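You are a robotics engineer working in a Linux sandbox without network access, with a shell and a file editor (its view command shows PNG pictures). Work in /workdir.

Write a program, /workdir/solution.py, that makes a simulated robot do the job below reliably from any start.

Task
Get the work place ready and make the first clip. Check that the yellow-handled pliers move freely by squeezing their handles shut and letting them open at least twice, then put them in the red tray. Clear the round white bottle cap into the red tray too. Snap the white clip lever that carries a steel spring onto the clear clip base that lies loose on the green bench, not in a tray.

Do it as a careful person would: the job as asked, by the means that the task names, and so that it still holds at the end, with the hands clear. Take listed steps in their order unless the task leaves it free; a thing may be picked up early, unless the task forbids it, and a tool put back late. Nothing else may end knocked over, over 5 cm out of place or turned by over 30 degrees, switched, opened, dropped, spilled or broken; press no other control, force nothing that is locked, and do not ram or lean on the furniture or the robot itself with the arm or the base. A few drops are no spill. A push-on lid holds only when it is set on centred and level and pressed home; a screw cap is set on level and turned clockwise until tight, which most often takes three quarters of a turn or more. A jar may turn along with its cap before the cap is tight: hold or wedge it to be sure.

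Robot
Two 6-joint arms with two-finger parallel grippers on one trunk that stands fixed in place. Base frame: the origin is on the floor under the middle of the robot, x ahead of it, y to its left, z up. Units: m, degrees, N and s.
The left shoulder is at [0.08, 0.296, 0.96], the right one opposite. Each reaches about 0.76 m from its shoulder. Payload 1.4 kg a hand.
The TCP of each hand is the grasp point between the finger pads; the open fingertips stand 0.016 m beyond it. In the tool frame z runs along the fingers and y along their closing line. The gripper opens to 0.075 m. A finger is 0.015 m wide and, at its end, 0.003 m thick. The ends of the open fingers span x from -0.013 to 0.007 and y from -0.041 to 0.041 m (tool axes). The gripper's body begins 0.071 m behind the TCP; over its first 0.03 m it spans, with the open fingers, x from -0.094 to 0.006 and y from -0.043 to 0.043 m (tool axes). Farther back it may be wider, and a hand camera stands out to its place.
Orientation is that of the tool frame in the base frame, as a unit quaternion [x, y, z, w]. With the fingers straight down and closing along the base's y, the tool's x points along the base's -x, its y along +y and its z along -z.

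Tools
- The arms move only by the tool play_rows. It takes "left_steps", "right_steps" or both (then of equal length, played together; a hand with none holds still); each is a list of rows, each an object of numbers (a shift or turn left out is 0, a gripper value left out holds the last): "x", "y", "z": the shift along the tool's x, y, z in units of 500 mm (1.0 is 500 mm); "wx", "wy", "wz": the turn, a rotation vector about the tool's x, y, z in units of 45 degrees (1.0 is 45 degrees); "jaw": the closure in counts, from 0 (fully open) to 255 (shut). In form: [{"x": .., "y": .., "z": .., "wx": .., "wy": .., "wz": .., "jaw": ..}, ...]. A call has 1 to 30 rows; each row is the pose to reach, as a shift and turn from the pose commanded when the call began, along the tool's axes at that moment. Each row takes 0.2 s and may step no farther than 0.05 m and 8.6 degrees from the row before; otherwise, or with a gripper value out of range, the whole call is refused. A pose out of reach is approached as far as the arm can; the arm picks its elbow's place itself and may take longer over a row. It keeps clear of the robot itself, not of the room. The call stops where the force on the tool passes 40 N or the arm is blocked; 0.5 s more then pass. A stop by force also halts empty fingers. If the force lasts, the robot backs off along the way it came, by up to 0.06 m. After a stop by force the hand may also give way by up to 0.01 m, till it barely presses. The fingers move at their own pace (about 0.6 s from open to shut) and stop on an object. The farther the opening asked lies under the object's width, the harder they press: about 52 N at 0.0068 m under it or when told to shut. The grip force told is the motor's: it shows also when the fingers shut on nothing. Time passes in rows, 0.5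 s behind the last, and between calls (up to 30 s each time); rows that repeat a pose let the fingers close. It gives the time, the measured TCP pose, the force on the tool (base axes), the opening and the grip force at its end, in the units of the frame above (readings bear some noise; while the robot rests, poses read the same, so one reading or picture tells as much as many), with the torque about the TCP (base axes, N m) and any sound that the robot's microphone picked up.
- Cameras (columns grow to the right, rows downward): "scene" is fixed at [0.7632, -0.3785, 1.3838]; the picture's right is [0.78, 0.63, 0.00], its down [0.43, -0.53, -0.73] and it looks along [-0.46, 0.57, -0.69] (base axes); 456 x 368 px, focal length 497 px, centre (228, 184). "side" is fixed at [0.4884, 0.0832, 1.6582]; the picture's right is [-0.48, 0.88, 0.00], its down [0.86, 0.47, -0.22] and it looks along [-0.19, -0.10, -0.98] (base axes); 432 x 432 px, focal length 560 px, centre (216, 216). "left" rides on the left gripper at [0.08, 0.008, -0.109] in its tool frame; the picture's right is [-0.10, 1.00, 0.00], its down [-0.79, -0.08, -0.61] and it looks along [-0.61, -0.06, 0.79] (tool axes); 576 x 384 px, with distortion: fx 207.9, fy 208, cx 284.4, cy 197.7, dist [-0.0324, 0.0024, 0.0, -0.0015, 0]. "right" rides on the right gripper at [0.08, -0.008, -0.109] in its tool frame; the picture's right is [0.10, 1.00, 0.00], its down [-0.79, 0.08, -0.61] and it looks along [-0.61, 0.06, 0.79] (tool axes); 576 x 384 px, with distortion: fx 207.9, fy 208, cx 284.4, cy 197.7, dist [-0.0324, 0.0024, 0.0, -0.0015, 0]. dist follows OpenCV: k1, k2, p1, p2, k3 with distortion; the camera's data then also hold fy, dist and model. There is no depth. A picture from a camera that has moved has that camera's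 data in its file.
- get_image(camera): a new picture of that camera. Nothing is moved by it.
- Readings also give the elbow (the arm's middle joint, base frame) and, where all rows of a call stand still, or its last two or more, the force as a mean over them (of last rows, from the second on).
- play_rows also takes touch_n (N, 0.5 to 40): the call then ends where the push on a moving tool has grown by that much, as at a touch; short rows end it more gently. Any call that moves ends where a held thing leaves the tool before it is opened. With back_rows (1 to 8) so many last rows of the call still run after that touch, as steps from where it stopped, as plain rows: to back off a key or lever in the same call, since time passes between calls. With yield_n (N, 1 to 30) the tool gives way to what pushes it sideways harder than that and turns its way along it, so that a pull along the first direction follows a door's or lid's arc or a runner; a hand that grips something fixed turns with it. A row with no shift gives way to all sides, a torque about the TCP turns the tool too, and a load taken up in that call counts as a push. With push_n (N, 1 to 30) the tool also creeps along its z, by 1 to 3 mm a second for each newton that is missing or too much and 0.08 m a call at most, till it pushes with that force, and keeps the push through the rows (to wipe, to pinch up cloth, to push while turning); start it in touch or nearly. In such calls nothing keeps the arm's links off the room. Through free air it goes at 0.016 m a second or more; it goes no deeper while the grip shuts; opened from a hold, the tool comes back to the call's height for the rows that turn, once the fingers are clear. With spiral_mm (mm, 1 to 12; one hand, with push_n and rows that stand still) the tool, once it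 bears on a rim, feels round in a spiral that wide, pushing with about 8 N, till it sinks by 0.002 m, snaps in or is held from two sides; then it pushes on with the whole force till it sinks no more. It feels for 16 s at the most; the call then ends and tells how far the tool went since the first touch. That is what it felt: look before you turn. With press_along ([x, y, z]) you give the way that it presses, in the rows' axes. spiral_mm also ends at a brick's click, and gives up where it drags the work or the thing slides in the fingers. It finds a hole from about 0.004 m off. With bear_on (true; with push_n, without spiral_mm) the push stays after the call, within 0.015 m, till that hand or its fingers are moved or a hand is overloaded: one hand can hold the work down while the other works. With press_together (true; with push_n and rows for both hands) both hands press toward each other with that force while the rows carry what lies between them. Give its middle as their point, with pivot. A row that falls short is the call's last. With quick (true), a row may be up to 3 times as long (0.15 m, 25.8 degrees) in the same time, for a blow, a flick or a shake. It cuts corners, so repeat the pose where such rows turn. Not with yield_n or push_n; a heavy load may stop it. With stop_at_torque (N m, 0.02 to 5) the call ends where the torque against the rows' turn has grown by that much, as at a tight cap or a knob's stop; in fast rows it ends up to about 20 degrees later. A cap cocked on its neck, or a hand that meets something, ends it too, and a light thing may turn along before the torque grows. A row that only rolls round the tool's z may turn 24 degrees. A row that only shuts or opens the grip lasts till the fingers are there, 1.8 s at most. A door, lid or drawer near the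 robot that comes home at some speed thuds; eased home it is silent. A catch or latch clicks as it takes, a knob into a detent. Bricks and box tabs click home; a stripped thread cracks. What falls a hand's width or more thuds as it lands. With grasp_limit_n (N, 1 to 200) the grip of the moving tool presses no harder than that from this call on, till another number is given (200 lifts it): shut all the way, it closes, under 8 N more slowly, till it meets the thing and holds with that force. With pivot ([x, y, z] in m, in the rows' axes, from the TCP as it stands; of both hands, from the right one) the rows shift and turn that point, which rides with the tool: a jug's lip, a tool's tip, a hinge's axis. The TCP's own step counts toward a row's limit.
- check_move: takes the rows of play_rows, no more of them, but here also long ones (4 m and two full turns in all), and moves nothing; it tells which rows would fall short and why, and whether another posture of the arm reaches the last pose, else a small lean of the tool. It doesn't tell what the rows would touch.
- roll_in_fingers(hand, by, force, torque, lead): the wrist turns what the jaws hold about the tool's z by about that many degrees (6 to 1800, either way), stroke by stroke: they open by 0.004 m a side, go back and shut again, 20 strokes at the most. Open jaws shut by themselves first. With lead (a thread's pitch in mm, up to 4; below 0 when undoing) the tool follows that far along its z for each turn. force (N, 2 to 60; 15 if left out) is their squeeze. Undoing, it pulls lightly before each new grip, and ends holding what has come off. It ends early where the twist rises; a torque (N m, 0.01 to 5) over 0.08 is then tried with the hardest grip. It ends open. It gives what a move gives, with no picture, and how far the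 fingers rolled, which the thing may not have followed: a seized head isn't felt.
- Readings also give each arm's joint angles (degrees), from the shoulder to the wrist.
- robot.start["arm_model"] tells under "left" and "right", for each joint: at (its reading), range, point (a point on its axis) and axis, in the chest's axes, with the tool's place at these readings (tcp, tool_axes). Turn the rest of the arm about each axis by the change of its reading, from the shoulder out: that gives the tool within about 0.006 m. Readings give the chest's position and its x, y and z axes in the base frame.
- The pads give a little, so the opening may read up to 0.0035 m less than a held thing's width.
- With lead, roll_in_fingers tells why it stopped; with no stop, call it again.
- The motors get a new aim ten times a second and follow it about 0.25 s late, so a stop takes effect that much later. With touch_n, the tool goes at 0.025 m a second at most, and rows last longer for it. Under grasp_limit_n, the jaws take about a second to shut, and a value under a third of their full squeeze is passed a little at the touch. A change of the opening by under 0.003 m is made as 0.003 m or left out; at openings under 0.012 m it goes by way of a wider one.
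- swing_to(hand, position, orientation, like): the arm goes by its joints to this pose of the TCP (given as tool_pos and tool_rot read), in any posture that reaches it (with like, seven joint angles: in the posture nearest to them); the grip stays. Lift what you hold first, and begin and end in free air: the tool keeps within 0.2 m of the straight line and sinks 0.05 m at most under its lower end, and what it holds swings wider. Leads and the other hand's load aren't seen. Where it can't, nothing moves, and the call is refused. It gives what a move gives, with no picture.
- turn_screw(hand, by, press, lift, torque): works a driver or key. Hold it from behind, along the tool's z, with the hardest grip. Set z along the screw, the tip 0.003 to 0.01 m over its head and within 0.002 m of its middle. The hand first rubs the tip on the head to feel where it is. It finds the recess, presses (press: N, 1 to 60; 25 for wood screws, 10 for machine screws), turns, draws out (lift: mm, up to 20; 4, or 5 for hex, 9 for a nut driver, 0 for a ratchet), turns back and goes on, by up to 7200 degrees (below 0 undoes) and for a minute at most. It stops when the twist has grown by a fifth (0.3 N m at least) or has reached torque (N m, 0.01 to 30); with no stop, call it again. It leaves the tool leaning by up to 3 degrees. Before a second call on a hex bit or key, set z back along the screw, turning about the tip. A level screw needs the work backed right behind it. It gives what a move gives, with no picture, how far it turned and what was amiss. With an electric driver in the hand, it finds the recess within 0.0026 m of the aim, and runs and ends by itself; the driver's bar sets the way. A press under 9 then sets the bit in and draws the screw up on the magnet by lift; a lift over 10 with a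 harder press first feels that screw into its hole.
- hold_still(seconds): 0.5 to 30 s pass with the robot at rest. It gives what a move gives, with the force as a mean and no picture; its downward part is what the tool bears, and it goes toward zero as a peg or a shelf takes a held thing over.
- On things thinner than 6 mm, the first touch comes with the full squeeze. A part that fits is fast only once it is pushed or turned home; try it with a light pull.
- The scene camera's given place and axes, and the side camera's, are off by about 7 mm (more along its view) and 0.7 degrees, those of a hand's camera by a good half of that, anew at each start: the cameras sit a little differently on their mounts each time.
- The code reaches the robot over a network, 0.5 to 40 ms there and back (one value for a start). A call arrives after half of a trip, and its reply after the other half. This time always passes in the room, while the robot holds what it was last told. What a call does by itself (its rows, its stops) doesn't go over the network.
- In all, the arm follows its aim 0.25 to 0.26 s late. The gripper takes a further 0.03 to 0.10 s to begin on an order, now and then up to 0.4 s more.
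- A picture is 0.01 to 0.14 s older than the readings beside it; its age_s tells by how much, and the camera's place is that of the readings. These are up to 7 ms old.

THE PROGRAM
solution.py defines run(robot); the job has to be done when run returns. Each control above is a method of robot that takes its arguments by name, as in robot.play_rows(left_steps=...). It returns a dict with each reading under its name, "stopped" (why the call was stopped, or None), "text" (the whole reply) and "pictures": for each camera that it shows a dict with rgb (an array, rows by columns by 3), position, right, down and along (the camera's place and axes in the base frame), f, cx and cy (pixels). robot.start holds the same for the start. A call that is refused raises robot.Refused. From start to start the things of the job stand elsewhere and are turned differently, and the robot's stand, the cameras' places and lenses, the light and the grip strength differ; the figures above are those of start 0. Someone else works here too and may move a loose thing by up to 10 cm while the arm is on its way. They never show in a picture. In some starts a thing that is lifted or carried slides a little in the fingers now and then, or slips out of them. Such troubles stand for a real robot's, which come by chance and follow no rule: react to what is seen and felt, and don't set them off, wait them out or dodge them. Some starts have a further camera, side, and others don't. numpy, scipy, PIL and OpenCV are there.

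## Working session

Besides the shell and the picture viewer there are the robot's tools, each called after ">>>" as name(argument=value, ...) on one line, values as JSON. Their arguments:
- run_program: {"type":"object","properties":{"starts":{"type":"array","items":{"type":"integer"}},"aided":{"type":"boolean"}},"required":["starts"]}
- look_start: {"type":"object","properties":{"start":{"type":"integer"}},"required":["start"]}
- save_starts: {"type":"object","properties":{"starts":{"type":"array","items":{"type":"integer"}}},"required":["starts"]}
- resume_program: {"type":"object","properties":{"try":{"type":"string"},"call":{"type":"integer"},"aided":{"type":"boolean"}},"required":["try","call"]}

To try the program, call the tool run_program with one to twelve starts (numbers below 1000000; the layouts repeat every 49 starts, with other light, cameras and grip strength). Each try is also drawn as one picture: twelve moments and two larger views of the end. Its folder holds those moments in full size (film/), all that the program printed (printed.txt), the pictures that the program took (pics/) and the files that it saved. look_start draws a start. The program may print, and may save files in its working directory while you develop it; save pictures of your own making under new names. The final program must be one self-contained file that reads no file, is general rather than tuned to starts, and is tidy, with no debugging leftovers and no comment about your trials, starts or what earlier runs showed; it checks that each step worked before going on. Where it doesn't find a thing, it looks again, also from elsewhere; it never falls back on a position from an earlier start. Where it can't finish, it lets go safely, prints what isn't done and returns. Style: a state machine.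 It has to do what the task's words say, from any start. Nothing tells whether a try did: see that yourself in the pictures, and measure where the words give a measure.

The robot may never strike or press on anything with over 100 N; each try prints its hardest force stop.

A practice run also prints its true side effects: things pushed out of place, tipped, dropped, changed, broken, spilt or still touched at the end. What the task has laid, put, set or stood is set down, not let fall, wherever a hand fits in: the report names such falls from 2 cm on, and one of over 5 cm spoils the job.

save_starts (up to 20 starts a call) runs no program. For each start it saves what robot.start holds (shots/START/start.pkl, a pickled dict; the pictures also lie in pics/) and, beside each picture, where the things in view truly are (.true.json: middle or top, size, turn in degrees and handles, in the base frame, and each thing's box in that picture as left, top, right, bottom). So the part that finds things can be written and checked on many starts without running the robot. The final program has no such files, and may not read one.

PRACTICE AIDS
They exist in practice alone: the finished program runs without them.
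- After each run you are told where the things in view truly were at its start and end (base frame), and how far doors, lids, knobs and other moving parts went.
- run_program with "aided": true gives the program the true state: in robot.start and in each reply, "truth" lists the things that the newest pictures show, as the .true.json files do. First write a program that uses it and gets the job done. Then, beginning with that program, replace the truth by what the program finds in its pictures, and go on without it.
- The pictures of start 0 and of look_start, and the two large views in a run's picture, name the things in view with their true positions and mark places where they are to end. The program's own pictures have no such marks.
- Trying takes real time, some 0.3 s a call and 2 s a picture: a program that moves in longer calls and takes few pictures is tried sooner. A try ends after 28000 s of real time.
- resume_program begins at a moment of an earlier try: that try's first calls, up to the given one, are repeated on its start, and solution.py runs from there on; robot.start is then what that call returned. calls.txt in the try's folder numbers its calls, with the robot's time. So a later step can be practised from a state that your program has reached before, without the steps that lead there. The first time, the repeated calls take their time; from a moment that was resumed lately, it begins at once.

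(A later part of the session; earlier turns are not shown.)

```bash
cd /workdir && cat src/e_arm.py
```

```text
# ---------------------------------------------------------------- moving an arm

JOINT_RANGE = np.array([[-120, -80, 16, -87.5, -88, -118], [120, 118, 170, 87.5, 88, 118]])
FRICTION_LAG = np.array([0.25, 0.75, 0.45, 0.28, 0.35, 0.3])
STIFFNESS = np.radians([80, 80, 80, 10, 10, 10])
SHOULDER, FINE_JOINTS = 1, [1, 3, 4]
FINGERTIP = np.array([0.0, 0.0, TIP_Z])


def hand_at(tip, facing, lean=0.0, bank=0.0):
    """Tool pose with its fingertips at `tip` and its camera toward `facing`, leant that way and banked aside."""
    rot = turn(z=facing) @ turn(y=lean) @ turn(x=180 + bank)
    return Pose(np.asarray(tip) - rot @ FINGERTIP, rot)


def lowest_corner(tool, gap):
    corners = [(x * MM, side * (gap / 2 + 3 * MM), z * MM) for x, z in ((6, 17), (-5.9, 14.5)) for side in (1, -1)]
    return tool(corners)[:, 2].min()


def between(start, end, share):
    return Pose(start.pos + share * (end.pos - start.pos), turn(*share * turn_of(end.rot @ start.rot.T)) @ start.rot)


class Arm:
    """Moves one arm to true poses, allowing for its joints' errors and friction.

    `load` is the kind of thing in the fingers and `held` the pose of its shape in the tool's axes."""

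    def __init__(self, hand, robot, estimate):
        self.hand, self.robot, self.estimate = hand, robot, estimate
        self.load, self.held, self.heard = None, None, ""
        self.read(robot.start)
        self.command = self.joints

    def read(self, reply):
        self.joints = inverse(self.hand, read_pose(reply, self.hand))
        self.gap = reply[self.hand + "_finger_gap"]
        self.force = np.array(reply[self.hand + "_ft_force"])
        self.heard += " ".join(line for line in reply["text"].splitlines() if line.startswith("heard"))

    @property
    def tool(self):
        return self.estimate.tool(self.hand, self.joints)

    def play(self, path, gap=None, **options):
        """Run through joint commands, one to a row."""
        for first in range(0, len(path), 30):
            part, origin, rows = path[first:first + 30], forward(self.hand, self.command).inv(), []
            for joints in part:
                step = origin @ forward(self.hand, joints)
                values = map(float, [*step.pos / 0.5, *turn_of(step.rot) / 45])
                rows.append(dict(zip(("x", "y", "z", "wx", "wy", "wz"), values)))
                if gap is not None:
                    rows[-1]["jaw"] = int(round(255 * np.clip(1 - gap / FULL_GAP, 0, 1)))
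            reply = self.robot.play_rows(**{self.hand + "_steps": rows}, **options)
            self.read(reply)
            trouble = reply["stopped"] or ("out of reach" in reply["text"] and "a pose was out of reach")
            self.command = self.joints if trouble else part[-1]
            if self.load and (self.gap < 0.006 or "left the tool" in reply["text"]):
                trouble = f"the {self.load.name} slipped out of the fingers"
                self.load = None
            if trouble:
                raise Setback(f"{self.hand} arm: {trouble}")

    def follow(self, waypoints, pace=0.04, force=0.0, **options):
        """Pass through joint readings, each joint commanded ahead by its friction, bearing down with a force."""
        path, reached, command, lead = [], self.joints, self.command, self.lead_for(force, FINGERTIP)
        for joints in waypoints:
            goal = np.clip(joints + lead + FRICTION_LAG * np.tanh((joints - reached) / 0.1), *JOINT_RANGE)
            probes = [forward(self.hand, command + (goal - command) * share) for share in np.linspace(0, 1, 9)]
            count = int(8 * np.max(np.array([apart(a, b) for a, b in zip(probes, probes[1:])]) / [pace, 7.5])) + 1
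            path += [command + (goal - command) * (row + 1) / count for row in range(count)]
            reached, command = joints, goal
        self.play(path, **options)

    def line(self, start, end, spacing=0.02):
        count = int(np.max(np.array(apart(start, end)) / [spacing, 7])) + 1
        return [self.estimate.joints_for(self.hand, between(start, end, (row + 1) / count)) for row in range(count)]

    def glide(self, tool, spacing=0.02, **options):
        self.follow(self.line(self.tool, tool, spacing), **options)

    def slopes(self, point):
        """How far (m) a point of the tool moves for one degree of each joint."""
        here = self.tool(point)
        return np.array([self.estimate.tool(self.hand, self.joints + step)(point) - here
                         for step in 0.01 * np.eye(6)]) / 0.01

    def nudge(self, shift, point=FINGERTIP):
        """Move a point of the tool a little, in one row and by the joints that do it most exactly."""
        slopes = self.slopes(point)[FINE_JOINTS]
        steps = np.linalg.solve(slopes.T, shift)
        way = np.sign(steps) * (np.abs(steps) * np.linalg.norm(slopes, axis=1) > 0.12 * MM)
        slack = 0.55 * FRICTION_LAG[FINE_JOINTS] - way * (self.command - self.joints)[FINE_JOINTS]
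        command = self.command.copy()
        command[FINE_JOINTS] += way * (np.abs(steps) + np.maximum(slack, 0))
        self.play([command])
        if self.force[2] > 12:
            raise Setback("something holds the hand up")

    def settle(self, place, within, tries=12):
        """Nudge the fingertips till they are within (sideways, upward) of a place."""
        for _ in range(tries):
            miss = place - self.tool(FINGERTIP)
            if np.hypot(*miss[:2]) < within[0] and abs(miss[2]) < within[1]:
                return
            self.nudge(0.7 * miss * min(1.0, 0.008 / np.linalg.norm(miss)))

    def dip(self, depth):
        """Lower the hand (below 0: raise it) by the shoulder alone, which leaves the soft wrist as it is."""
        step = -depth / self.slopes(FINGERTIP)[SHOULDER, 2]
        command = self.command.copy()
        command[SHOULDER] = self.joints[SHOULDER] + step + np.sign(step) * FRICTION_LAG[SHOULDER]
        self.play([command])

    def lead_for(self, force, point):
        """How far each joint has to be commanded ahead for a point of the tool to bear down with a force (N)."""
        return np.degrees(self.slopes(point)) @ (-force * UP) / STIFFNESS

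    def press(self, force, point=FINGERTIP):
        goal = self.joints + self.lead_for(force, point)
        self.play([self.command + (goal - self.command) * share for share in (0.35, 0.7, 1.0)])

    def lower_onto(self, height, beyond=0.014):
        """Sink till something holds the hand up; the fingertips are expected to stop near this height."""
        start = self.tool
        for aim in np.arange(height - 0.003, height - beyond - 0.001, -0.002):
            self.follow(self.line(self.tool, start.raised(aim - start(FINGERTIP)[2]), 0.004), pace=0.008)
            if self.tool(FINGERTIP)[2] - aim > 0.003 and self.force[2] > 3.5:
                return True
        return False

    def grip(self, gap, rows=2, **options):
        self.play([self.command] * rows, gap=gap, **options)
        return self.gap
```

```bash
cd /workdir && cat src/a_kin.py src/b_fit.py
```

```text
"""Checks the pliers, clears them and the bottle cap into the red tray, and snaps the first clip together."""
from collections import Counter, namedtuple
from copy import copy
from enum import Enum
from functools import lru_cache
from itertools import chain, product

import cv2
import numpy as np
from scipy import ndimage
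from scipy.spatial import cKDTree
from scipy.spatial.transform import Rotation

MM = 1e-3
UP = np.array([0.0, 0.0, 1.0])
BENCH_Z = 0.75
HANDS = ("left", "right")


class Setback(Exception):
    """A step did not work as planned."""


# ---------------------------------------------------------------- kinematics

ARM_ROOT = {"left": np.array([0.06, 0.3, 0.9598]), "right": np.array([0.06, -0.3, 0.9598])}
SHOULDER_OUT, UPPER_ARM, WRIST_LINK = 0.02, 0.264, 0.074
FOREARM = np.array([0.245, 0.0, 0.06])
WRIST_TO_TCP = np.array([0.044, 0.0, 0.1663])
FINGERS_DOWN = np.diag([-1.0, 1.0, -1.0])
FULL_GAP = 0.075
TIP_Z = 0.016


def turn(x=0.0, y=0.0, z=0.0):
    """Rotation matrix of a rotation vector given in degrees."""
    return cv2.Rodrigues(np.radians(np.array([x, y, z], float)))[0]


def turn_of(rot):
    return Rotation.from_matrix(rot).as_rotvec(degrees=True)


def wrap(degrees):
    return (degrees + 180.0) % 360.0 - 180.0


def heading(vector):
    return np.degrees(np.arctan2(vector[1], vector[0]))


class Pose:
    """A rigid transform; a @ b chains them, and calling one maps points."""

    def __init__(self, pos=(0.0, 0.0, 0.0), rot=None):
        self.pos = np.array(pos, float)
        self.rot = np.eye(3) if rot is None else rot

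    def __matmul__(self, other):
        return Pose(self(other.pos), self.rot @ other.rot)

    def __call__(self, points):
        return np.asarray(points) @ self.rot.T + self.pos

    def inv(self):
        return Pose(-self.pos @ self.rot, self.rot.T)

    def moved(self, shift):
        return Pose(self.pos + shift, self.rot)

    def raised(self, height):
        return self.moved(height * UP)

    @property
    def yaw(self):
        return heading(self.rot[:, 0])


def apart(one, other):
    """Distance (m) and turn (degrees) between two poses."""
    return np.linalg.norm(one.pos - other.pos), np.linalg.norm(turn_of(one.rot @ other.rot.T))


def on_bench(xy, yaw=0.0):
    return Pose((xy[0], xy[1], BENCH_Z), turn(z=yaw))


def read_pose(reply, hand):
    return Pose(reply[hand + "_tool_pos"], Rotation.from_quat(reply[hand + "_tool_rot"]).as_matrix())


def forward(hand, joints):
    """Tool pose for heading, shoulder, elbow, wrist pitch, wrist side and roll (degrees)."""
    swing, shoulder, elbow, pitch, side, roll = joints
    plane, lean = turn(z=swing), turn(y=shoulder + elbow + pitch - 180)
    wrist = (SHOULDER_OUT * np.eye(3)[0] + UPPER_ARM * turn(y=shoulder)[:, 2]
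             + turn(y=shoulder + elbow - 90) @ FOREARM - WRIST_LINK * lean[:, 2])
    rot = plane @ lean @ turn(x=side) @ turn(z=roll) @ FINGERS_DOWN
    return Pose(ARM_ROOT[hand] + plane @ wrist + rot @ WRIST_TO_TCP, rot)


def inverse(hand, tool):
    """Joints for a tool pose; a pose that is too far away is pulled in toward the shoulder."""
    wrist = tool.pos - tool.rot @ WRIST_TO_TCP - ARM_ROOT[hand]
    swing = heading(wrist)
    m = turn(z=-swing) @ tool.rot @ FINGERS_DOWN
    lean, side, roll = np.arctan2(m[0, 2], m[2, 2]), np.arcsin(-m[1, 2]), np.arctan2(m[1, 0], m[1, 1])
    out = np.hypot(*wrist[:2]) - SHOULDER_OUT + WRIST_LINK * np.sin(lean)
    up = wrist[2] + WRIST_LINK * np.cos(lean)
    fore = np.linalg.norm(FOREARM)
    bend = np.arccos(np.clip((out ** 2 + up ** 2 - UPPER_ARM ** 2 - fore ** 2) / (2 * UPPER_ARM * fore), -1, 0.94))
    shoulder = np.arctan2(out, up) - np.arctan2(fore * np.sin(bend), UPPER_ARM + fore * np.cos(bend))
    elbow = bend + np.arctan2(FOREARM[2], FOREARM[0])
    return np.r_[swing, np.degrees([shoulder, elbow, lean + np.pi - shoulder - elbow, side, roll])]


def joint_room(joints):
    """Degrees left before the nearest joint stop or a too straight elbow."""
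    _, shoulder, elbow, pitch, side, roll = joints
    return min(118 - shoulder, (elbow - 38) / 2, 134 - elbow, 88 - abs(pitch), 88 - abs(side), 118 - abs(roll))


# ---------------------------------------------------------------- pictures and shape fitting

class View:
    """One picture with its lens; `pose` is the best knowledge of where the camera stood."""

    def __init__(self, name, picture):
        self.name = name
        self.rgb = np.asarray(picture["rgb"], np.float32)
        axes = np.array([picture["right"], picture["down"], picture["along"]], float).T
        self.told = Pose(picture["position"], Rotation.from_matrix(axes).as_matrix())
        self.pose = self.told
        self.focal = np.array([picture["f"], picture.get("fy", picture["f"])], float)
        self.centre = np.array([picture["cx"], picture["cy"]], float)
        self.dist = np.array(picture.get("dist", np.zeros(5)), float)
        self.hidden = np.zeros(self.rgb.shape[:2], np.uint8)

    def from_pose(self, pose):
        """The same picture, whole, for work in another frame."""
        other = copy(self)
        other.pose, other.hidden = pose, np.zeros_like(self.hidden)
        return other

    def without(self, parts, nearer_than=np.inf):
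        """The same view with these shapes masked."""
        other = copy(self)
        other.hidden = np.zeros_like(self.hidden)
        for corners in chain.from_iterable(shape.loops(pose) for shape, pose in parts):
            if np.linalg.norm(corners.mean(0) - self.pose.pos) < nearer_than:
                cv2.fillConvexPoly(other.hidden, cv2.convexHull(np.round(self.pixels(corners)).astype(np.int32)), 1)
        other.hidden = self.hidden | cv2.dilate(other.hidden, np.ones((5, 5), np.uint8))
        return other

    def pixels(self, points, pose=None):
        pose = pose or self.pose
        local = (np.asarray(points) - pose.pos) @ pose.rot
        depth = np.maximum(local[..., 2], 1e-3)
        x, y = np.clip(local[..., 0] / depth, -2.4, 2.4), np.clip(local[..., 1] / depth, -2.4, 2.4)
        k1, k2, p1, p2, k3 = self.dist
        r2 = x * x + y * y
        gain = 1 + r2 * (k1 + r2 * (k2 + r2 * k3))
        bent = np.stack([x * gain + 2 * p1 * x * y + p2 * (r2 + 2 * x * x),
                         y * gain + p1 * (r2 + 2 * y * y) + 2 * p2 * x * y], -1)
        return bent * self.focal + self.centre

    def sample(self, picture, points, outside=0):
        uv = self.pixels(points).astype(np.float32)
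        return cv2.remap(picture, uv.reshape(len(uv), -1, 2), None, cv2.INTER_LINEAR, borderValue=outside)

    def shows(self, points):
        """Share of the points that lie in the picture and aren't hidden by the hand."""
        return 1 - self.sample(self.hidden, points, outside=1).mean()

    def onto_height(self, point, z):
        """Slide a point along its line of sight to the height z."""
        ray = np.asarray(point) - self.pose.pos
        return self.pose.pos + ray * (z - self.pose.pos[2]) / ray[..., 2:]


def mirrored(half):
    """Outline that is symmetric about x, from its y > 0 half."""
    half = np.array(half, float)
    return np.vstack([half, half[::-1] * [1, -1]])


def arc(x, y, radius, start=0.0, end=360.0, count=20):
    a = np.radians(np.linspace(start, end, count))
    return np.c_[x + radius * np.cos(a), y + radius * np.sin(a)]


def box(x0, x1, y0, y1):
    return np.array([[x0, y0], [x1, y0], [x1, y1], [x0, y1]], float)


def rounded_box(length, width, radius):
    x, y = length / 2 - radius, width / 2 - radius
    return mirrored(np.vstack([arc(x, y, radius, 0, 90, 4), arc(-x, y, radius, 90, 180, 4)]))


def face(material, outline, z):
    """A flat patch (mm). Material 0 is a hole through which the background shows."""
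    return [(material, np.c_[outline, np.full(len(outline), z)] * MM)]


def walls(material, low, z_low, high, z_high):
    low, high = face(0, low, z_low)[0][1], face(0, high, z_high)[0][1]
    return [(material, np.array([low[i - 1], low[i], high[i], high[i - 1]])) for i in range(len(low))]


def prism(side, top, outline, z_low, z_high):
    return walls(side, outline, z_low, outline, z_high) + face(top, outline, z_high)


def wire(loops, spacing):
    """Points along the edges of closed outlines."""
    points = np.vstack([np.linspace(a, b, int(np.linalg.norm(b - a) / spacing) + 2)
                        for loop in loops for a, b in zip(loop, np.roll(loop, 1, 0))])
    return points[np.unique(np.round(points / spacing), axis=0, return_index=True)[1]]


class Shape:
    """Patches painted in their order; each material's colour is learnt from the picture."""

    def __init__(self, patches):
        self.materials = [material for material, _ in patches]
        self.points = np.vstack([corners for _, corners in patches])
        self.cuts = np.cumsum([len(corners) for _, corners in patches])[:-1]

    def loops(self, pose):
        return np.split(pose(self.points), self.cuts)


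class Match:
    """Compares drawn shapes with the part of a picture round them."""

    def __init__(self, view, parts, margin=6, window=None, unshaded=False):
        self.view = view
        uv = window if window is not None else np.vstack([view.pixels(pose(s.points)) for s, pose in parts])
        size = np.array(view.rgb.shape[1::-1])
        self.low = np.clip(np.floor(uv.min(0)) - margin, 0, size - 4).astype(int)
        high = np.clip(np.ceil(uv.max(0)) + margin + 1, self.low + 4, size).astype(int)
        self.rgb = view.rgb[self.low[1]:high[1], self.low[0]:high[0]]
        if unshaded:
            self.rgb = 400 * self.rgb / (self.rgb.sum(-1, keepdims=True) + 40)
        self.open = 1 - view.hidden[self.low[1]:high[1], self.low[0]:high[0]]
        self.fine = int(np.clip(420 / max(high - self.low), 2, 8))
        self.blur = 0.6
        self.learn_background(parts)

    def cover(self, parts):
        """Share of each pixel that each material covers."""
        rows, cols = self.rgb.shape[:2]
        canvas = np.zeros((rows * self.fine, cols * self.fine), np.uint8)
        first = 0
        for shape, pose in parts:
            uv = (self.view.pixels(pose(shape.points)) - self.low + 0.5) * self.fine - 0.5
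            patches = np.split(np.round(uv * 16).astype(np.int32), shape.cuts)
            for material, corners in zip(shape.materials, patches):
                cv2.fillPoly(canvas, [corners], material and first + material, cv2.LINE_8, 4)
            first += max(shape.materials)
        layers = [cv2.resize(cv2.compare(canvas, m, cv2.CMP_EQ), (cols, rows), interpolation=cv2.INTER_AREA)
                  for m in range(1, first + 1)]
        layers = cv2.GaussianBlur(np.dstack(layers).astype(np.float32) / 255, (7, 7), self.blur)
        return layers.reshape(rows * cols, -1)

    def learn_background(self, parts, reach=2):
        rows, cols = self.rgb.shape[:2]
        inside = (self.cover(parts).sum(1) > 0.4).reshape(rows, cols).astype(np.uint8)
        near = cv2.dilate(inside, cv2.getStructuringElement(cv2.MORPH_ELLIPSE, (2 * reach + 1,) * 2))
        free = ((1 - near) * self.open).astype(np.float32)
        total, weight = 1e-9 * self.rgb, np.full((rows, cols), 1e-9, np.float32)
        for sigma, share in ((1.5, 1.0), (4.0, 0.02), (12.0, 4e-4)):
            total = total + share * cv2.GaussianBlur(self.rgb * free[..., None], (0, 0), sigma)
            weight = weight + share * cv2.GaussianBlur(free, (0, 0), sigma)
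        self.used = np.flatnonzero(cv2.dilate(near, np.ones((3, 3), np.uint8)) * self.open)
        self.background = (total / weight[..., None]).reshape(-1, 3)[self.used]
        self.seen = self.rgb.reshape(-1, 3)[self.used]
        self.slant = np.c_[self.used // cols / rows, self.used % cols / cols] - 0.5
        self.weight = np.ones(len(self.used))

    def misfit(self, parts):
        """Picture minus drawing, per pixel and colour, with the best material colours."""
        cover = self.cover(parts)[self.used].astype(float)
        filled = cover.sum(1, keepdims=True)
        basis = np.hstack([cover, filled * self.slant])
        target = self.seen - (1 - filled) * self.background
        weighted = basis.T * self.weight
        self.colours = np.linalg.solve(weighted @ basis + 1e-2 * np.eye(basis.shape[1]), weighted @ target)
        return target - basis @ self.colours

    def refine(self, parts_at, steps, spread, rounds=10):
        """Gauss-Newton from zero over the parameters of parts_at; `spread` is their prior."""
        steps, spread = np.array(steps, float), np.array(spread, float)
        x = np.zeros(len(steps))
        for count in range(rounds):
            self.learn_background(parts_at(x), reach=3 if count < 2 else 2)
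            if len(self.used) < 12:
                self.quality = 0.0
                return x
            rest = self.misfit(parts_at(x))
            size = np.linalg.norm(rest, axis=1)
            scale = max(2.5 * np.median(size), 10.0) * (3 if count < 2 else 1)
            self.weight = 1 / (1 + (size / scale) ** 2)
            rest = self.misfit(parts_at(x))
            root = np.sqrt(self.weight)[:, None] / scale
            slopes = np.array([((self.misfit(parts_at(x + d)) - self.misfit(parts_at(x - d))) * root).ravel() / 2
                               for d in np.diag(steps)]).T
            prior = steps / spread
            move = np.linalg.solve(slopes.T @ slopes + np.diag(prior ** 2),
                                   -slopes.T @ (rest * root).ravel() - prior * x / spread)
            x = x + steps * move * min(1.0, 4 / (np.abs(move).max() + 1e-9))
            if count >= 2 and np.abs(move).max() < 0.08:
                break
        self.weight = np.ones(len(self.used))
        self.quality = 1 - (self.misfit(parts_at(x)) ** 2).sum() / (((self.seen - self.background) ** 2).sum() + 1)
        return x

    def locate(self, parts_at):
        """The shift along x and y at which the parts fit best."""
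        def parts(x):
            self.blur = 0.3 + 0.25 * np.exp(x[2])
            return parts_at(x[0] * MM, x[1] * MM)

        return self.refine(parts, [0.2, 0.2, 0.3], [5, 5, 1], rounds=14) * [MM, MM, 0]

    def detail(self, values, scale):
        """Values of the used pixels, less their local mean: this takes out glare and soft shadows."""
        picture = np.zeros((self.open.size, values.shape[1] + 1), np.float32)
        picture[self.used] = np.c_[values, np.ones(len(values))]
        smooth = cv2.GaussianBlur(picture.reshape(*self.open.shape, -1), (0, 0), scale).reshape(picture.shape)[self.used]
        return values - smooth[:, :-1] / smooth[:, -1:]

    def likeness(self, parts, tint, scale):
        """Correlation of a colour measure with the drawing, whose first material has to stand out in it.
        Where little of that material shows, the quality of the fit has to do."""
        self.learn_background(parts, reach=3)
        if len(self.used) < 12:
            return 0.0
        cover = self.cover(parts)[self.used]
        if cover[:, 0].sum() < 0.2 * cover.sum():
            return self.quality
        first, rest, seen = self.detail(np.c_[cover[:, 0], cover[:, 1:].sum(1), tint(self.seen)], scale).T
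        levels = np.linalg.lstsq(np.c_[first, rest], seen, rcond=None)[0]
        drawn = levels[0] * first + np.clip(levels[1], 0, levels[0]) * rest
        return np.sign(levels[0]) * np.cov(drawn, seen)[0, 1] / np.sqrt((drawn.var() + 1e-3) * (seen.var() + 40))
```

```bash
cd /workdir && cat src/c_things.py src/d_map.py
```

```text
# ---------------------------------------------------------------- the things of the job

def lever_shape(shaded=False):
    """x points to the thumb pad; the origin is the middle of the plate. In the fingers its rear lies in their shade."""
    front = [(11.4, 4.0), (5.4, 9.4), (0.05, 8.8), (0.05, 5.6)]
    rear = [(-2.6, 5.6), (-2.6, 7.9), (-9.95, 7.6), (-11.4, 5.6)]
    return Shape(prism(2, 1, mirrored(front + rear), -0.4, 0.4) + face(5, mirrored(rear), 0.4) * shaded
                 + face(3, box(-8.2, -2.4, -4.7, 4.7), 0.4) + face(4, box(8.25, 8.85, -2, 2), 0.4))


def base_shape():
    """x points to the round end with the hole."""
    plate = mirrored(np.vstack([arc(8.7, 0, 7.06, 0, 128, 8), [(-1.05, 7.1), (-14.3, 7.1), (-15.75, 5.0)]]))
    patches = face(1, plate, 0) + face(1, plate, 1.6) + walls(2, plate, 0, plate, 1.6)
    for hole in (arc(10.25, 0, 1.9, count=12), box(-10.7, -5.25, 3.45, 4.2), box(-10.7, -5.25, -4.2, -3.45)):
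        patches += face(0, hole, 0.8)
    patches += prism(3, 3, box(-14.55, -11.55, -4.8, 4.8), 1.6, 2.3) + prism(3, 3, box(-4.8, -3.2, -7.1, 7.1), 1.6, 3.4)
    for side in (1, -1):
        patches += prism(4, 4, box(-4.8, -3.2, 5.9 * side, 7.1 * side), 1.6, 6.1)
    return Shape(patches)


def pliers_shape():
    """x points from the pivot to the handles."""
    spine = np.array([(15.1, 8.3), (22, 16.1), (31, 22.7), (41, 26.9), (51, 28.7), (61, 28.3), (73.7, 24.9)])
    radius = np.array([[4.1, 5.0, 4.5, 4.4, 4.3, 4.1, 2.6]]).T
    along = np.gradient(spine, axis=0)
    across = along[:, ::-1] * [-1, 1] / np.linalg.norm(along, axis=1, keepdims=True)
    steel = mirrored([(16, 4.1), (13, 11.2), (3, 6.7), (-10, 9.4), (-42.9, 8.6), (-42.9, 7.3), (-6.1, 1)])
    patches = prism(2, 2, steel, 3, 7)
    for side in ([1, 1], [1, -1]):
        for angle in np.radians([-60, -30, 0, 30, 60]):
            width = across * radius * np.cos(angle)
            patches += face(1, np.vstack([spine + width, (spine - width)[::-1]]) * side, 5 + 4.7 * np.sin(angle))
    return Shape(patches)


def tray_shape(walls_only=False):
    rim = rounded_box(111.8, 87.4, 10.9)
    top = [] if walls_only else face(3, rim, 28) + face(1, rounded_box(101, 76.6, 5.5), 28)
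    return Shape(walls(2, rounded_box(100.5, 74, 9), 0, rim, 28) + top)


def finger_shape(side):
    """In the tool's axes with the jaws shut; a section is z, far x, inner y and outer y."""
    sections = [(17, 2, 1.7, 2.9), (14.5, -5.9, 0.9, 3.7), (-1.5, -19, 0.9, 6.5), (-13.5, -29.7, 0.9, 8.8),
                (-31.5, -41, 0.9, 18.8)]
    pad = [[(far, inner, z), (6, inner, z)] for z, far, inner, _ in sections]
    edge = [[(6, inner, z), (6, outer, z)] for z, _, inner, outer in sections]
    return Shape([(material, np.array(a + b[::-1]) * [MM, side * MM, MM])
                  for material, lines in ((1, pad), (2, edge)) for a, b in zip(lines, lines[1:])])


def whiteness(rgb):
    return rgb.min(-1) - 0.5 * np.abs(rgb[..., 1] - rgb[..., 0])


def yellowness(rgb):
    return np.maximum(rgb[..., :2].min(-1) - rgb[..., 2], 0)


def redness(rgb):
    return rgb[..., 0] - rgb[..., 1:].max(-1)


def is_bench(rgb):
    red, green, blue = np.moveaxis(rgb, -1, 0)
    return (green - red > 0.05 * green + 3) & (blue - green < 0.3 * (green - red) + 0.03 * green)


def is_red(rgb):
    return redness(rgb) > 0.25 * rgb[..., 0] + 5


def is_yellow(rgb):
    return yellowness(rgb) > 0.3 * rgb[..., 0] + 10


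def is_light_blue(rgb):
    red, green, blue = np.moveaxis(rgb, -1, 0)
    return (blue - red > 0.55 * blue + 10) & (0.55 * blue < green) & (green < 0.9 * blue)


def is_red_or_bench(rgb):
    return is_red(rgb) | is_bench(rgb)


class Kind:
    """How a thing looks: `rest` is its pose as it lies, `mark` the point by which it is located, `period` the
    turn after which it looks the same, `tint` the colour measure that makes it stand out from its `ground`, and
    `screen` the part of it that can hide other things."""

    def __init__(self, name, shape, mark, period, tint, rest=None, ground=is_bench, screen=None):
        self.name, self.shape, self.period, self.tint, self.ground = name, shape, period, tint, ground
        self.mark, self.rest, self.screen = np.array(mark) * MM, rest or Pose(), screen or shape
        self.outline = self.rest(shape.points)
        self.edges = cKDTree(wire(shape.loops(self.rest), 2 * MM))
        self.radius = np.linalg.norm((self.outline - self.mark)[:, :2], axis=1).max()
        self.cell = max(1.2 * MM, self.radius / 30)
        self.least_shown = 0.25 if tint is not whiteness else 0.7 if period else 0.55

    def parts(self, pose):
        return [(self.shape, pose @ self.rest)]

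    def share_shown(self, view, pose):
        return view.shows(pose(self.edges.data))

    def stencil(self, yaw):
        """The thing from above, and the zone in which that is compared."""
        half = int(self.radius / self.cell) + 5
        canvas = np.zeros((8 * half + 4,) * 2, np.uint8)
        plan = ((self.outline - self.mark) @ turn(z=yaw).T)[:, :2] / self.cell * 4 + 4 * half + 1.5
        for material, corners in zip(self.shape.materials, np.split(np.round(plan).astype(np.int32), self.shape.cuts)):
            if material == 1 or self.tint is not yellowness:
                cv2.fillPoly(canvas, [corners], 255 * (material > 0))
        stencil = cv2.resize(canvas, (2 * half + 1,) * 2, interpolation=cv2.INTER_AREA).astype(np.float32) / 255
        zone = cv2.dilate((stencil > 0.3).astype(np.float32), cv2.getStructuringElement(cv2.MORPH_ELLIPSE, (9, 9)))
        return cv2.GaussianBlur(stencil, (0, 0), 0.7), zone / zone.sum()


LEVER = Kind("lever", lever_shape(), (0, 0, 3.5), 360, whiteness, Pose((0, 0, 3.5 * MM), turn(y=13)))
BASE = Kind("base", base_shape(), (0, 0, 1.6), 360, whiteness)
CAP = Kind("cap", Shape(prism(2, 1, arc(0, 0, 14.15), 0, 11)), (0, 0, 8), 0, whiteness)
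PLIERS = Kind("pliers", pliers_shape(), (30, 0, 5), 360, yellowness)
TRAY = Kind("tray", tray_shape(), (0, 0, 24), 180, redness, screen=tray_shape(walls_only=True))
KINDS = (TRAY, PLIERS, CAP, BASE, LEVER)

# The pliers are longer than the tray: in it they lie with the nose on its floor and the handles on its rim.
STOWED = {PLIERS: Kind("pliers", PLIERS.shape, (27.6, 0, 25.4), 360, yellowness,
                       Pose((0, 0, 12.6 * MM), turn(y=-15.5)), is_red_or_bench),
          CAP: Kind("cap", CAP.shape, (0, 0, 12), 0, whiteness, Pose((0, 0, 4 * MM)), is_red)}
LIKENESS_TO_FIND, LIKENESS_TO_TRACK, LIKENESS_OF_NOTHING = 0.8, 0.65, 0.4
FINGERS = {side: finger_shape(side) for side in (1, -1)}


def fingers_at(tool, gap):
    return [(shape, tool @ Pose((0, side * gap / 2, 0))) for side, shape in FINGERS.items()]


def likely_poses(view, kind, centre, radius, yaws):
    """Poses near a place at which the picture, laid flat on the bench, resembles the thing from above."""
    steps = np.arange(-radius - kind.radius, radius + kind.radius, kind.cell)
    x, y = np.meshgrid(centre[0] + steps, centre[1] + steps)
    grid = np.dstack([x, y, np.full(x.shape, BENCH_Z + kind.mark[2])])
    known = view.sample(view.hidden, grid, outside=1) == 0
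    if not known.any():
        return []
    rgb = view.sample(view.rgb, grid)
    plan = kind.tint(rgb)
    plan[~known] = np.median(plan[known])
    scores = []
    for yaw in yaws:
        stencil, zone = kind.stencil(yaw)
        stencil -= (stencil * zone).sum()
        spread = cv2.filter2D(plan * plan, -1, zone) - cv2.filter2D(plan, -1, zone) ** 2
        scores.append(cv2.filter2D(plan, -1, stencil * zone) / np.sqrt((stencil ** 2 * zone).sum() * (spread + 100)))
    ring = cv2.circle(np.zeros_like(zone), (len(zone) // 2,) * 2, len(zone) // 2 - 1, 1, 2)
    on_ground = cv2.filter2D(np.float32(kind.ground(rgb) | ~known), -1, ring / ring.sum()) > 0.5
    best = np.max(scores, 0) * on_ground * (np.hypot(x - centre[0], y - centre[1]) < radius)
    rows, cols = np.nonzero((best > max(0.45, best.max() - 0.15)) & (best >= cv2.dilate(best, np.ones((9, 9)))))
    poses = []
    for row, col in sorted(zip(rows, cols), key=lambda at: -best[at])[:3]:
        rot = turn(z=yaws[np.argmax([score[row, col] for score in scores])])
        poses.append(Pose(grid[row, col] - rot @ kind.mark, rot))
    return poses


class Sighting:
    """A thing's shape fitted to a picture, starting from a pose near the right one."""

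    def __init__(self, view, kind, guess):
        self.view, self.kind = view, kind
        mark = guess(kind.mark)
        ray = mark - view.pose.pos
        pixel = np.linalg.norm(ray) / view.focal[0]
        self.size = kind.radius / pixel
        match = Match(view, kind.parts(guess), margin=9, unshaded=kind.tint is yellowness)

        def pose_at(x):
            match.blur = 0.3 + 0.25 * np.exp(x[4])
            rot = turn(z=x[2] * bool(kind.period)) @ guess.rot
            return Pose(mark + pixel * np.array([x[0], x[1], 0]) + ray * x[3] - rot @ kind.mark, rot)

        self.pose = pose_at(match.refine(lambda x: kind.parts(pose_at(x)),
                                         steps=[0.3, 0.3, 20 / self.size, 0.3 / self.size, 0.3],
                                         spread=[10, 10, 20, 0.02 if kind.tint is whiteness else 0.002, 1]))
        self.likeness = match.likeness(kind.parts(self.pose), kind.tint, 4 if kind.tint is whiteness else self.size)
        self.misfit = 1 - match.quality
        self.shown = kind.share_shown(view, self.pose)
        self.measure = self.measure_of(view.pose, self.pose)

    def measure_of(self, camera, pose):
        """Column and row of the thing, the direction of its axis in the picture and the log of its range."""
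        mark = pose(self.kind.mark)
        middle, ahead = self.view.pixels([mark, mark + 0.01 * pose.rot[:, 0]], camera)
        return np.r_[middle, heading(ahead - middle), np.log(np.linalg.norm(mark - camera.pos))]

    def right_way_round(self, margin=1.0):
        """The two ends of the base look much alike: this fit, or the opposite one if that is better."""
        if self.kind is not BASE or self.shown < 0.9:
            return self
        other = Sighting(self.view, self.kind, self.pose @ Pose(rot=turn(z=180)))
        return other if margin * other.misfit < self.misfit else self


def ranked_sightings(view, kind, poses, least_shown, least_likeness):
    fits = [Sighting(view, kind, pose) for pose in poses]
    return sorted((fit for fit in fits if fit.shown > least_shown and fit.likeness > least_likeness),
                  key=lambda fit: -fit.likeness)


def sighting_near(view, kind, place, radius, least_likeness):
    """The best fit of a thing close to its expected pose."""
    poses = likely_poses(view, kind, place(kind.mark), radius, place.yaw + np.array([-10, 0, 10] if kind.period else [0]))
    poses = poses[:2 if kind.tint is whiteness else 1] + [place]
    return next(iter(ranked_sightings(view, kind, poses, kind.least_shown - 0.1, least_likeness)), None)


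def sighting_anywhere(view, kind, centre, radius):
    """The best fit of a thing in a circle, unless another thing of its colour fits there better."""
    def fits(what, at, within, to_beat):
        poses = likely_poses(view, what, at, within, np.arange(0, what.period or 1, 15))
        return ranked_sightings(view, what, poses, max(what.least_shown, 0.55), to_beat)

    rivals = [other for other in KINDS if other.name != kind.name and other.tint is kind.tint]
    for fit in fits(kind, centre, radius, LIKENESS_TO_FIND):
        if not any(fits(other, fit.pose(kind.mark), 0.008, fit.likeness) for other in rivals):
            return fit.right_way_round()
    return None

# ---------------------------------------------------------------- what is known of arms, cameras and things

WORK_CENTRE, WORK_RADIUS = (0.48, 0.0), 0.34
PLAY = np.array([0.12, 0.12, 0.12, 0.15, 0.15, 0.15])


def gravity_load(joints):
    """Rough torque of the arm's weight on each joint, about 1 where it is greatest."""
    _, shoulder, elbow, pitch, side, _ = np.radians(joints)
    hand = 0.26 * np.sin(shoulder + elbow + pitch)
    forearm = hand + 0.6 * np.sin(shoulder + elbow - 0.24)
    return np.array([0, forearm + 0.74 * np.sin(shoulder), forearm, hand, -0.2 * np.sin(side), 0])


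class Estimate:
    """A Kalman filter over the errors of the arms and cameras and the places of the things on the bench."""

    def __init__(self):
        self.slots, self.x, self.cov = {}, np.zeros(0), np.zeros((0, 0))
        for hand in HANDS:
            self.reset((hand, "zero"), [2, 2, 2, 3, 3, 4])
            self.reset((hand, "sag"), [0.1, 1, 1, 1, 1, 0.1])
            self.reset((hand, "play"), PLAY)
            self.reset((hand, "root"), [6 * MM] * 3)
            self.reset((hand, "camera"), [4 * MM] * 3 + [0.4] * 3)
        for camera in ("scene", "side"):
            self.reset((camera, "camera"), [9 * MM] * 3 + [0.8] * 3)

    def __getitem__(self, key):
        return self.x[self.slots[key]]

    def reset(self, key, spread, value=0.0):
        if key not in self.slots:
            self.slots[key] = np.arange(len(spread)) + len(self.x)
            self.x, self.cov = np.pad(self.x, (0, len(spread))), np.pad(self.cov, (0, len(spread)))
        at = self.slots[key]
        self.x[at], self.cov[at], self.cov[:, at] = value, 0, 0
        self.cov[at, at] = np.square(spread)

    def fade(self, hand, kept):
        """An arm that has moved keeps only a part of the play that was seen in it."""
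        at = self.slots[hand, "play"]
        self.x[at] *= kept
        self.cov[at] *= kept
        self.cov[:, at] *= kept
        self.cov[at, at] += (1 - kept ** 2) * PLAY ** 2

    def unsettle(self):
        """After a setback, trust what has been learnt a little less."""
        for (_, what), at in self.slots.items():
            self.cov[at, at] += np.square({"root": 2 * MM, "zero": 0.2, "place": [2 * MM, 2 * MM, 2]}.get(what, 0))

    def take_height(self, hand, residual, noise):
        """A touch tells the hand's height better than sight has."""
        at = self.slots[hand, "root"][2]
        self.cov[at, at] += (noise + abs(residual()[0])) ** 2
        self.update([hand], residual, [noise], gate=np.inf)

    def slopes(self, owners, function):
        value = function()
        slopes = np.zeros((len(value), len(self.x)))
        for index in np.concatenate([at for key, at in self.slots.items() if key[0] in owners]):
            self.x[index] += 1e-5
            slopes[:, index] = (function() - value) / 1e-5
            self.x[index] -= 1e-5
        return value, slopes

    def update(self, owners, residual, noise, gate=5.0):
        """Take in a measurement; returns False, and changes nothing, if it is too far from what is expected."""
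        before = self.x.copy()
        for _ in range(3):
            value, slopes = self.slopes(owners, residual)
            surprise = value - slopes @ (self.x - before)
            spread = slopes @ self.cov @ slopes.T + np.diag(np.square(noise))
            gain = np.linalg.solve(spread, slopes @ self.cov).T
            self.x = before - gain @ surprise
        if surprise @ np.linalg.solve(spread, surprise) > gate ** 2:
            self.x = before
            return False
        self.cov -= gain @ spread @ gain.T
        return True

    def bend(self, hand, joints):
        return self[hand, "zero"] + self[hand, "play"] + self[hand, "sag"] * gravity_load(joints)

    def tool(self, hand, joints):
        """Where the tool truly is at these joint readings."""
        return forward(hand, joints + self.bend(hand, joints)).moved(self[hand, "root"])

    def joints_for(self, hand, tool):
        """The joint readings at which the tool is truly at this pose."""
        joints = inverse(hand, tool.moved(-self[hand, "root"]))
        return joints - self.bend(hand, joints - self.bend(hand, joints))

    def lens(self, view):
        """A camera on its mount; the mount of a fixed camera is the room."""
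        error = self[view.name, "camera"]
        return Pose(view.mount.pos + error[:3], turn(*error[3:]) @ view.mount.rot)

    def camera(self, view):
        return self.tool(view.name, view.joints) @ self.lens(view) if view.name in HANDS else self.lens(view)

    def knows(self, kind):
        return (kind, "place") in self.slots

    def things(self):
        return [owner for owner, what in self.slots if what == "place"]

    def place(self, kind):
        x, y, yaw = self[kind, "place"]
        return on_bench((x, y), yaw)

    def forget(self, kind):
        self.slots.pop((kind, "place"), None)

    def expect(self, kind, pose, spread=0.05):
        self.reset((kind, "place"), [spread, spread, 1000 * spread], [*pose.pos[:2], pose.yaw])

    def doubt(self, view, kind):
        """How far (m) from its expected place a thing may show in this view."""
        mark = lambda: self.camera(view).inv()(self.place(kind)(kind.mark))
        _, slopes = self.slopes((view.name, kind), mark)
        return np.sqrt(np.trace(slopes @ self.cov @ slopes.T))

    def take_sighting(self, sighting):
        view, kind = sighting.view, sighting.kind

        def residual():
            rest = sighting.measure_of(self.camera(view), self.place(kind)) - sighting.measure
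            return np.r_[rest[:2], wrap(rest[2] * 360 / kind.period) * kind.period / 360 if kind.period else 0, rest[3]]

        off = np.linalg.norm(residual()[:2])
        flaws = 0.2 * max(0.05, 0.92 - sighting.likeness) + 0.06 * (1 - sighting.shown) ** 2
        pixel = 0.3 + flaws * sighting.size + 0.02 * off + 3 * (1 - sighting.shown)
        ranged = kind in (LEVER, BASE) and sighting.shown > 0.95
        noise = [pixel, pixel, 0.5 + 60 * pixel / sighting.size, 0.005 + 0.3 / sighting.size if ranged else 10]
        return self.update((view.name, kind), residual, noise)

    def take_fingertips(self, view):
        """Learn where a hand's camera sits from where its open fingers show."""
        tips = np.array([[6, 1000 * view.gap / 2 + 2, 14], [6, -1000 * view.gap / 2 - 2, 14]]) * MM
        own = view.from_pose(self.lens(view))
        window = own.pixels(np.vstack([tips * [1, 1.4, 1], tips * [1, 1.3, -0.6]]))
        match = Match(own, fingers_at(Pose(), view.gap), margin=22, window=window)
        drawn = match.cover(fingers_at(Pose(), view.gap)).sum(1).reshape(match.rgb.shape[:2])[16:-16, 16:-16]
        corner = cv2.minMaxLoc(cv2.matchTemplate(-np.log(match.rgb.max(2) + 20), drawn, cv2.TM_CCOEFF_NORMED))[3]
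        shift = (np.array(corner) - 16) / own.focal * np.linalg.norm(own.pose.pos - tips.mean(0))

        def tool_at(x):
            return Pose(own.pose.rot @ (x + [*shift, 0]))

        match = Match(own, fingers_at(tool_at(np.zeros(3)), view.gap), margin=7, window=window + np.array(corner) - 16)
        tool = tool_at(match.refine(lambda x: fingers_at(tool_at(x), view.gap), [2e-4, 2e-4, 5e-4], [0.01] * 3))
        seen = own.pixels(tool(tips))
        return match.quality > 0.9 and self.update(
            (view.name,), lambda: (own.pixels(tips, self.lens(view)) - seen).ravel(), [0.4, 0.8] * 2, gate=4.0)


class Eyes:
    """Takes pictures and keeps the estimate in step with them."""

    def __init__(self, robot, estimate, arms):
        self.robot, self.estimate, self.arms = robot, estimate, arms
        self.fixed = [name for name in ("side", "scene") if name in robot.start["pictures"]]
        self.mounts = {hand: read_pose(robot.start, hand).inv() @ View(hand, robot.start["pictures"][hand]).told
                       for hand in HANDS}
        self.last_joints = {hand: np.zeros(6) for hand in HANDS}

    def view(self, name):
        """A picture in which the hand's own fingers, and what they hold, are masked."""
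        view = View(name, self.robot.get_image(camera=name)["pictures"][name])
        view.mount = self.mounts.get(name, view.told)
        if name in HANDS:
            view.gap, view.joints = self.arms[name].gap, self.arms[name].joints
            moved = np.abs(view.joints - self.last_joints[name]).max()
            self.estimate.fade(name, np.exp(-np.sqrt(moved / 15)))
            self.last_joints[name] = view.joints
            if view.gap > 0.07:
                self.estimate.take_fingertips(view)
            arm, view.pose = self.arms[name], self.estimate.lens(view)
            view.hidden[int(view.pixels([0.006, 0, -0.03])[1]):] = 1
            view = view.without(fingers_at(Pose(), view.gap) + ([(arm.load.shape, arm.held)] if arm.load else []))
        view.pose = self.estimate.camera(view)
        return view

    def uncluttered(self, view, kind):
        """The view without the other things that stand before this one, or lie in it."""
        others = [(other.screen, self.estimate.place(other) @ other.rest)
                  for other in self.estimate.things() if other is not kind]
        distance = np.linalg.norm(self.estimate.place(kind)(kind.mark) - view.pose.pos)
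        return view.without(others, np.inf if kind is TRAY else distance)

    def in_sight(self, view, kind):
        return kind.share_shown(self.uncluttered(view, kind), self.estimate.place(kind)) > kind.least_shown

    def track(self, view, kind):
        """See a thing where it is expected, and learn from that."""
        if not self.estimate.knows(kind) or not self.in_sight(view, kind):
            return False
        radius, place = 0.006 + 2.5 * self.estimate.doubt(view, kind), self.estimate.place(kind)
        sighting = sighting_near(self.uncluttered(view, kind), kind, place, radius, LIKENESS_TO_TRACK)
        if sighting and view.name in HANDS and (opposite := sighting.right_way_round(1.3)) is not sighting:
            self.estimate.expect(kind, place @ Pose(rot=turn(z=180)), 0.008)
            sighting = opposite
        return self.learn(view, sighting)

    def misses(self, view, kind):
        """Whether the picture shows a thing's place with nothing like it there."""
        return self.in_sight(view, kind) and not sighting_near(
            self.uncluttered(view, kind), kind, self.estimate.place(kind), 0.006, LIKENESS_OF_NOTHING)

    def search(self, view, kind, seen):
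        """Look for a thing in any turn all over the work place, or the tray, but not where others have been seen."""
        taken = [(other.screen, self.estimate.place(other) @ other.rest) for other in seen
                 if other is not TRAY or kind in KINDS]
        area = (WORK_CENTRE, WORK_RADIUS) if kind in KINDS else (self.estimate.place(TRAY).pos, 0.06)
        sighting = sighting_anywhere(view.without(taken), kind, *area)
        if sighting:
            mark = sighting.pose(kind.mark)
            self.estimate.expect(kind, sighting.pose.moved(view.onto_height(mark, BENCH_Z + kind.mark[2]) - mark))
        return self.learn(view, sighting)

    def learn(self, view, sighting):
        if sighting is None or not self.estimate.take_sighting(sighting):
            return False
        view.pose = self.estimate.camera(view)
        return True

    def scan(self, view, wanted=()):
        """Track all known things, big ones first, and search for missing wanted ones; returns what was seen."""
        known = sorted(self.estimate.things(), key=lambda kind: -kind.radius)
        seen = [kind for kind in known if self.track(view, kind)]
        for kind in wanted:
            if kind.name not in [other.name for other in seen] and self.search(view, kind, seen):
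                seen.append(kind)
        return seen

    def lose(self, kind):
        self.estimate.forget(kind)
        raise Setback(f"the {kind.name} is not where it was")

    def watch(self, hand, kind, has_to_show=False, alone=False):
        """Look at the thing that a hand is making for; it is a setback if it lies otherwise than was thought."""
        view, before = self.view(hand), self.estimate.place(kind)
        seen = self.track(view, kind) if alone else kind in self.scan(view)
        if not seen and (has_to_show or self.misses(view, kind)):
            self.lose(kind)
        if apart(self.estimate.place(kind), before)[1] > 90:
            raise Setback(f"the {kind.name} lies the other way round")
        return view
```

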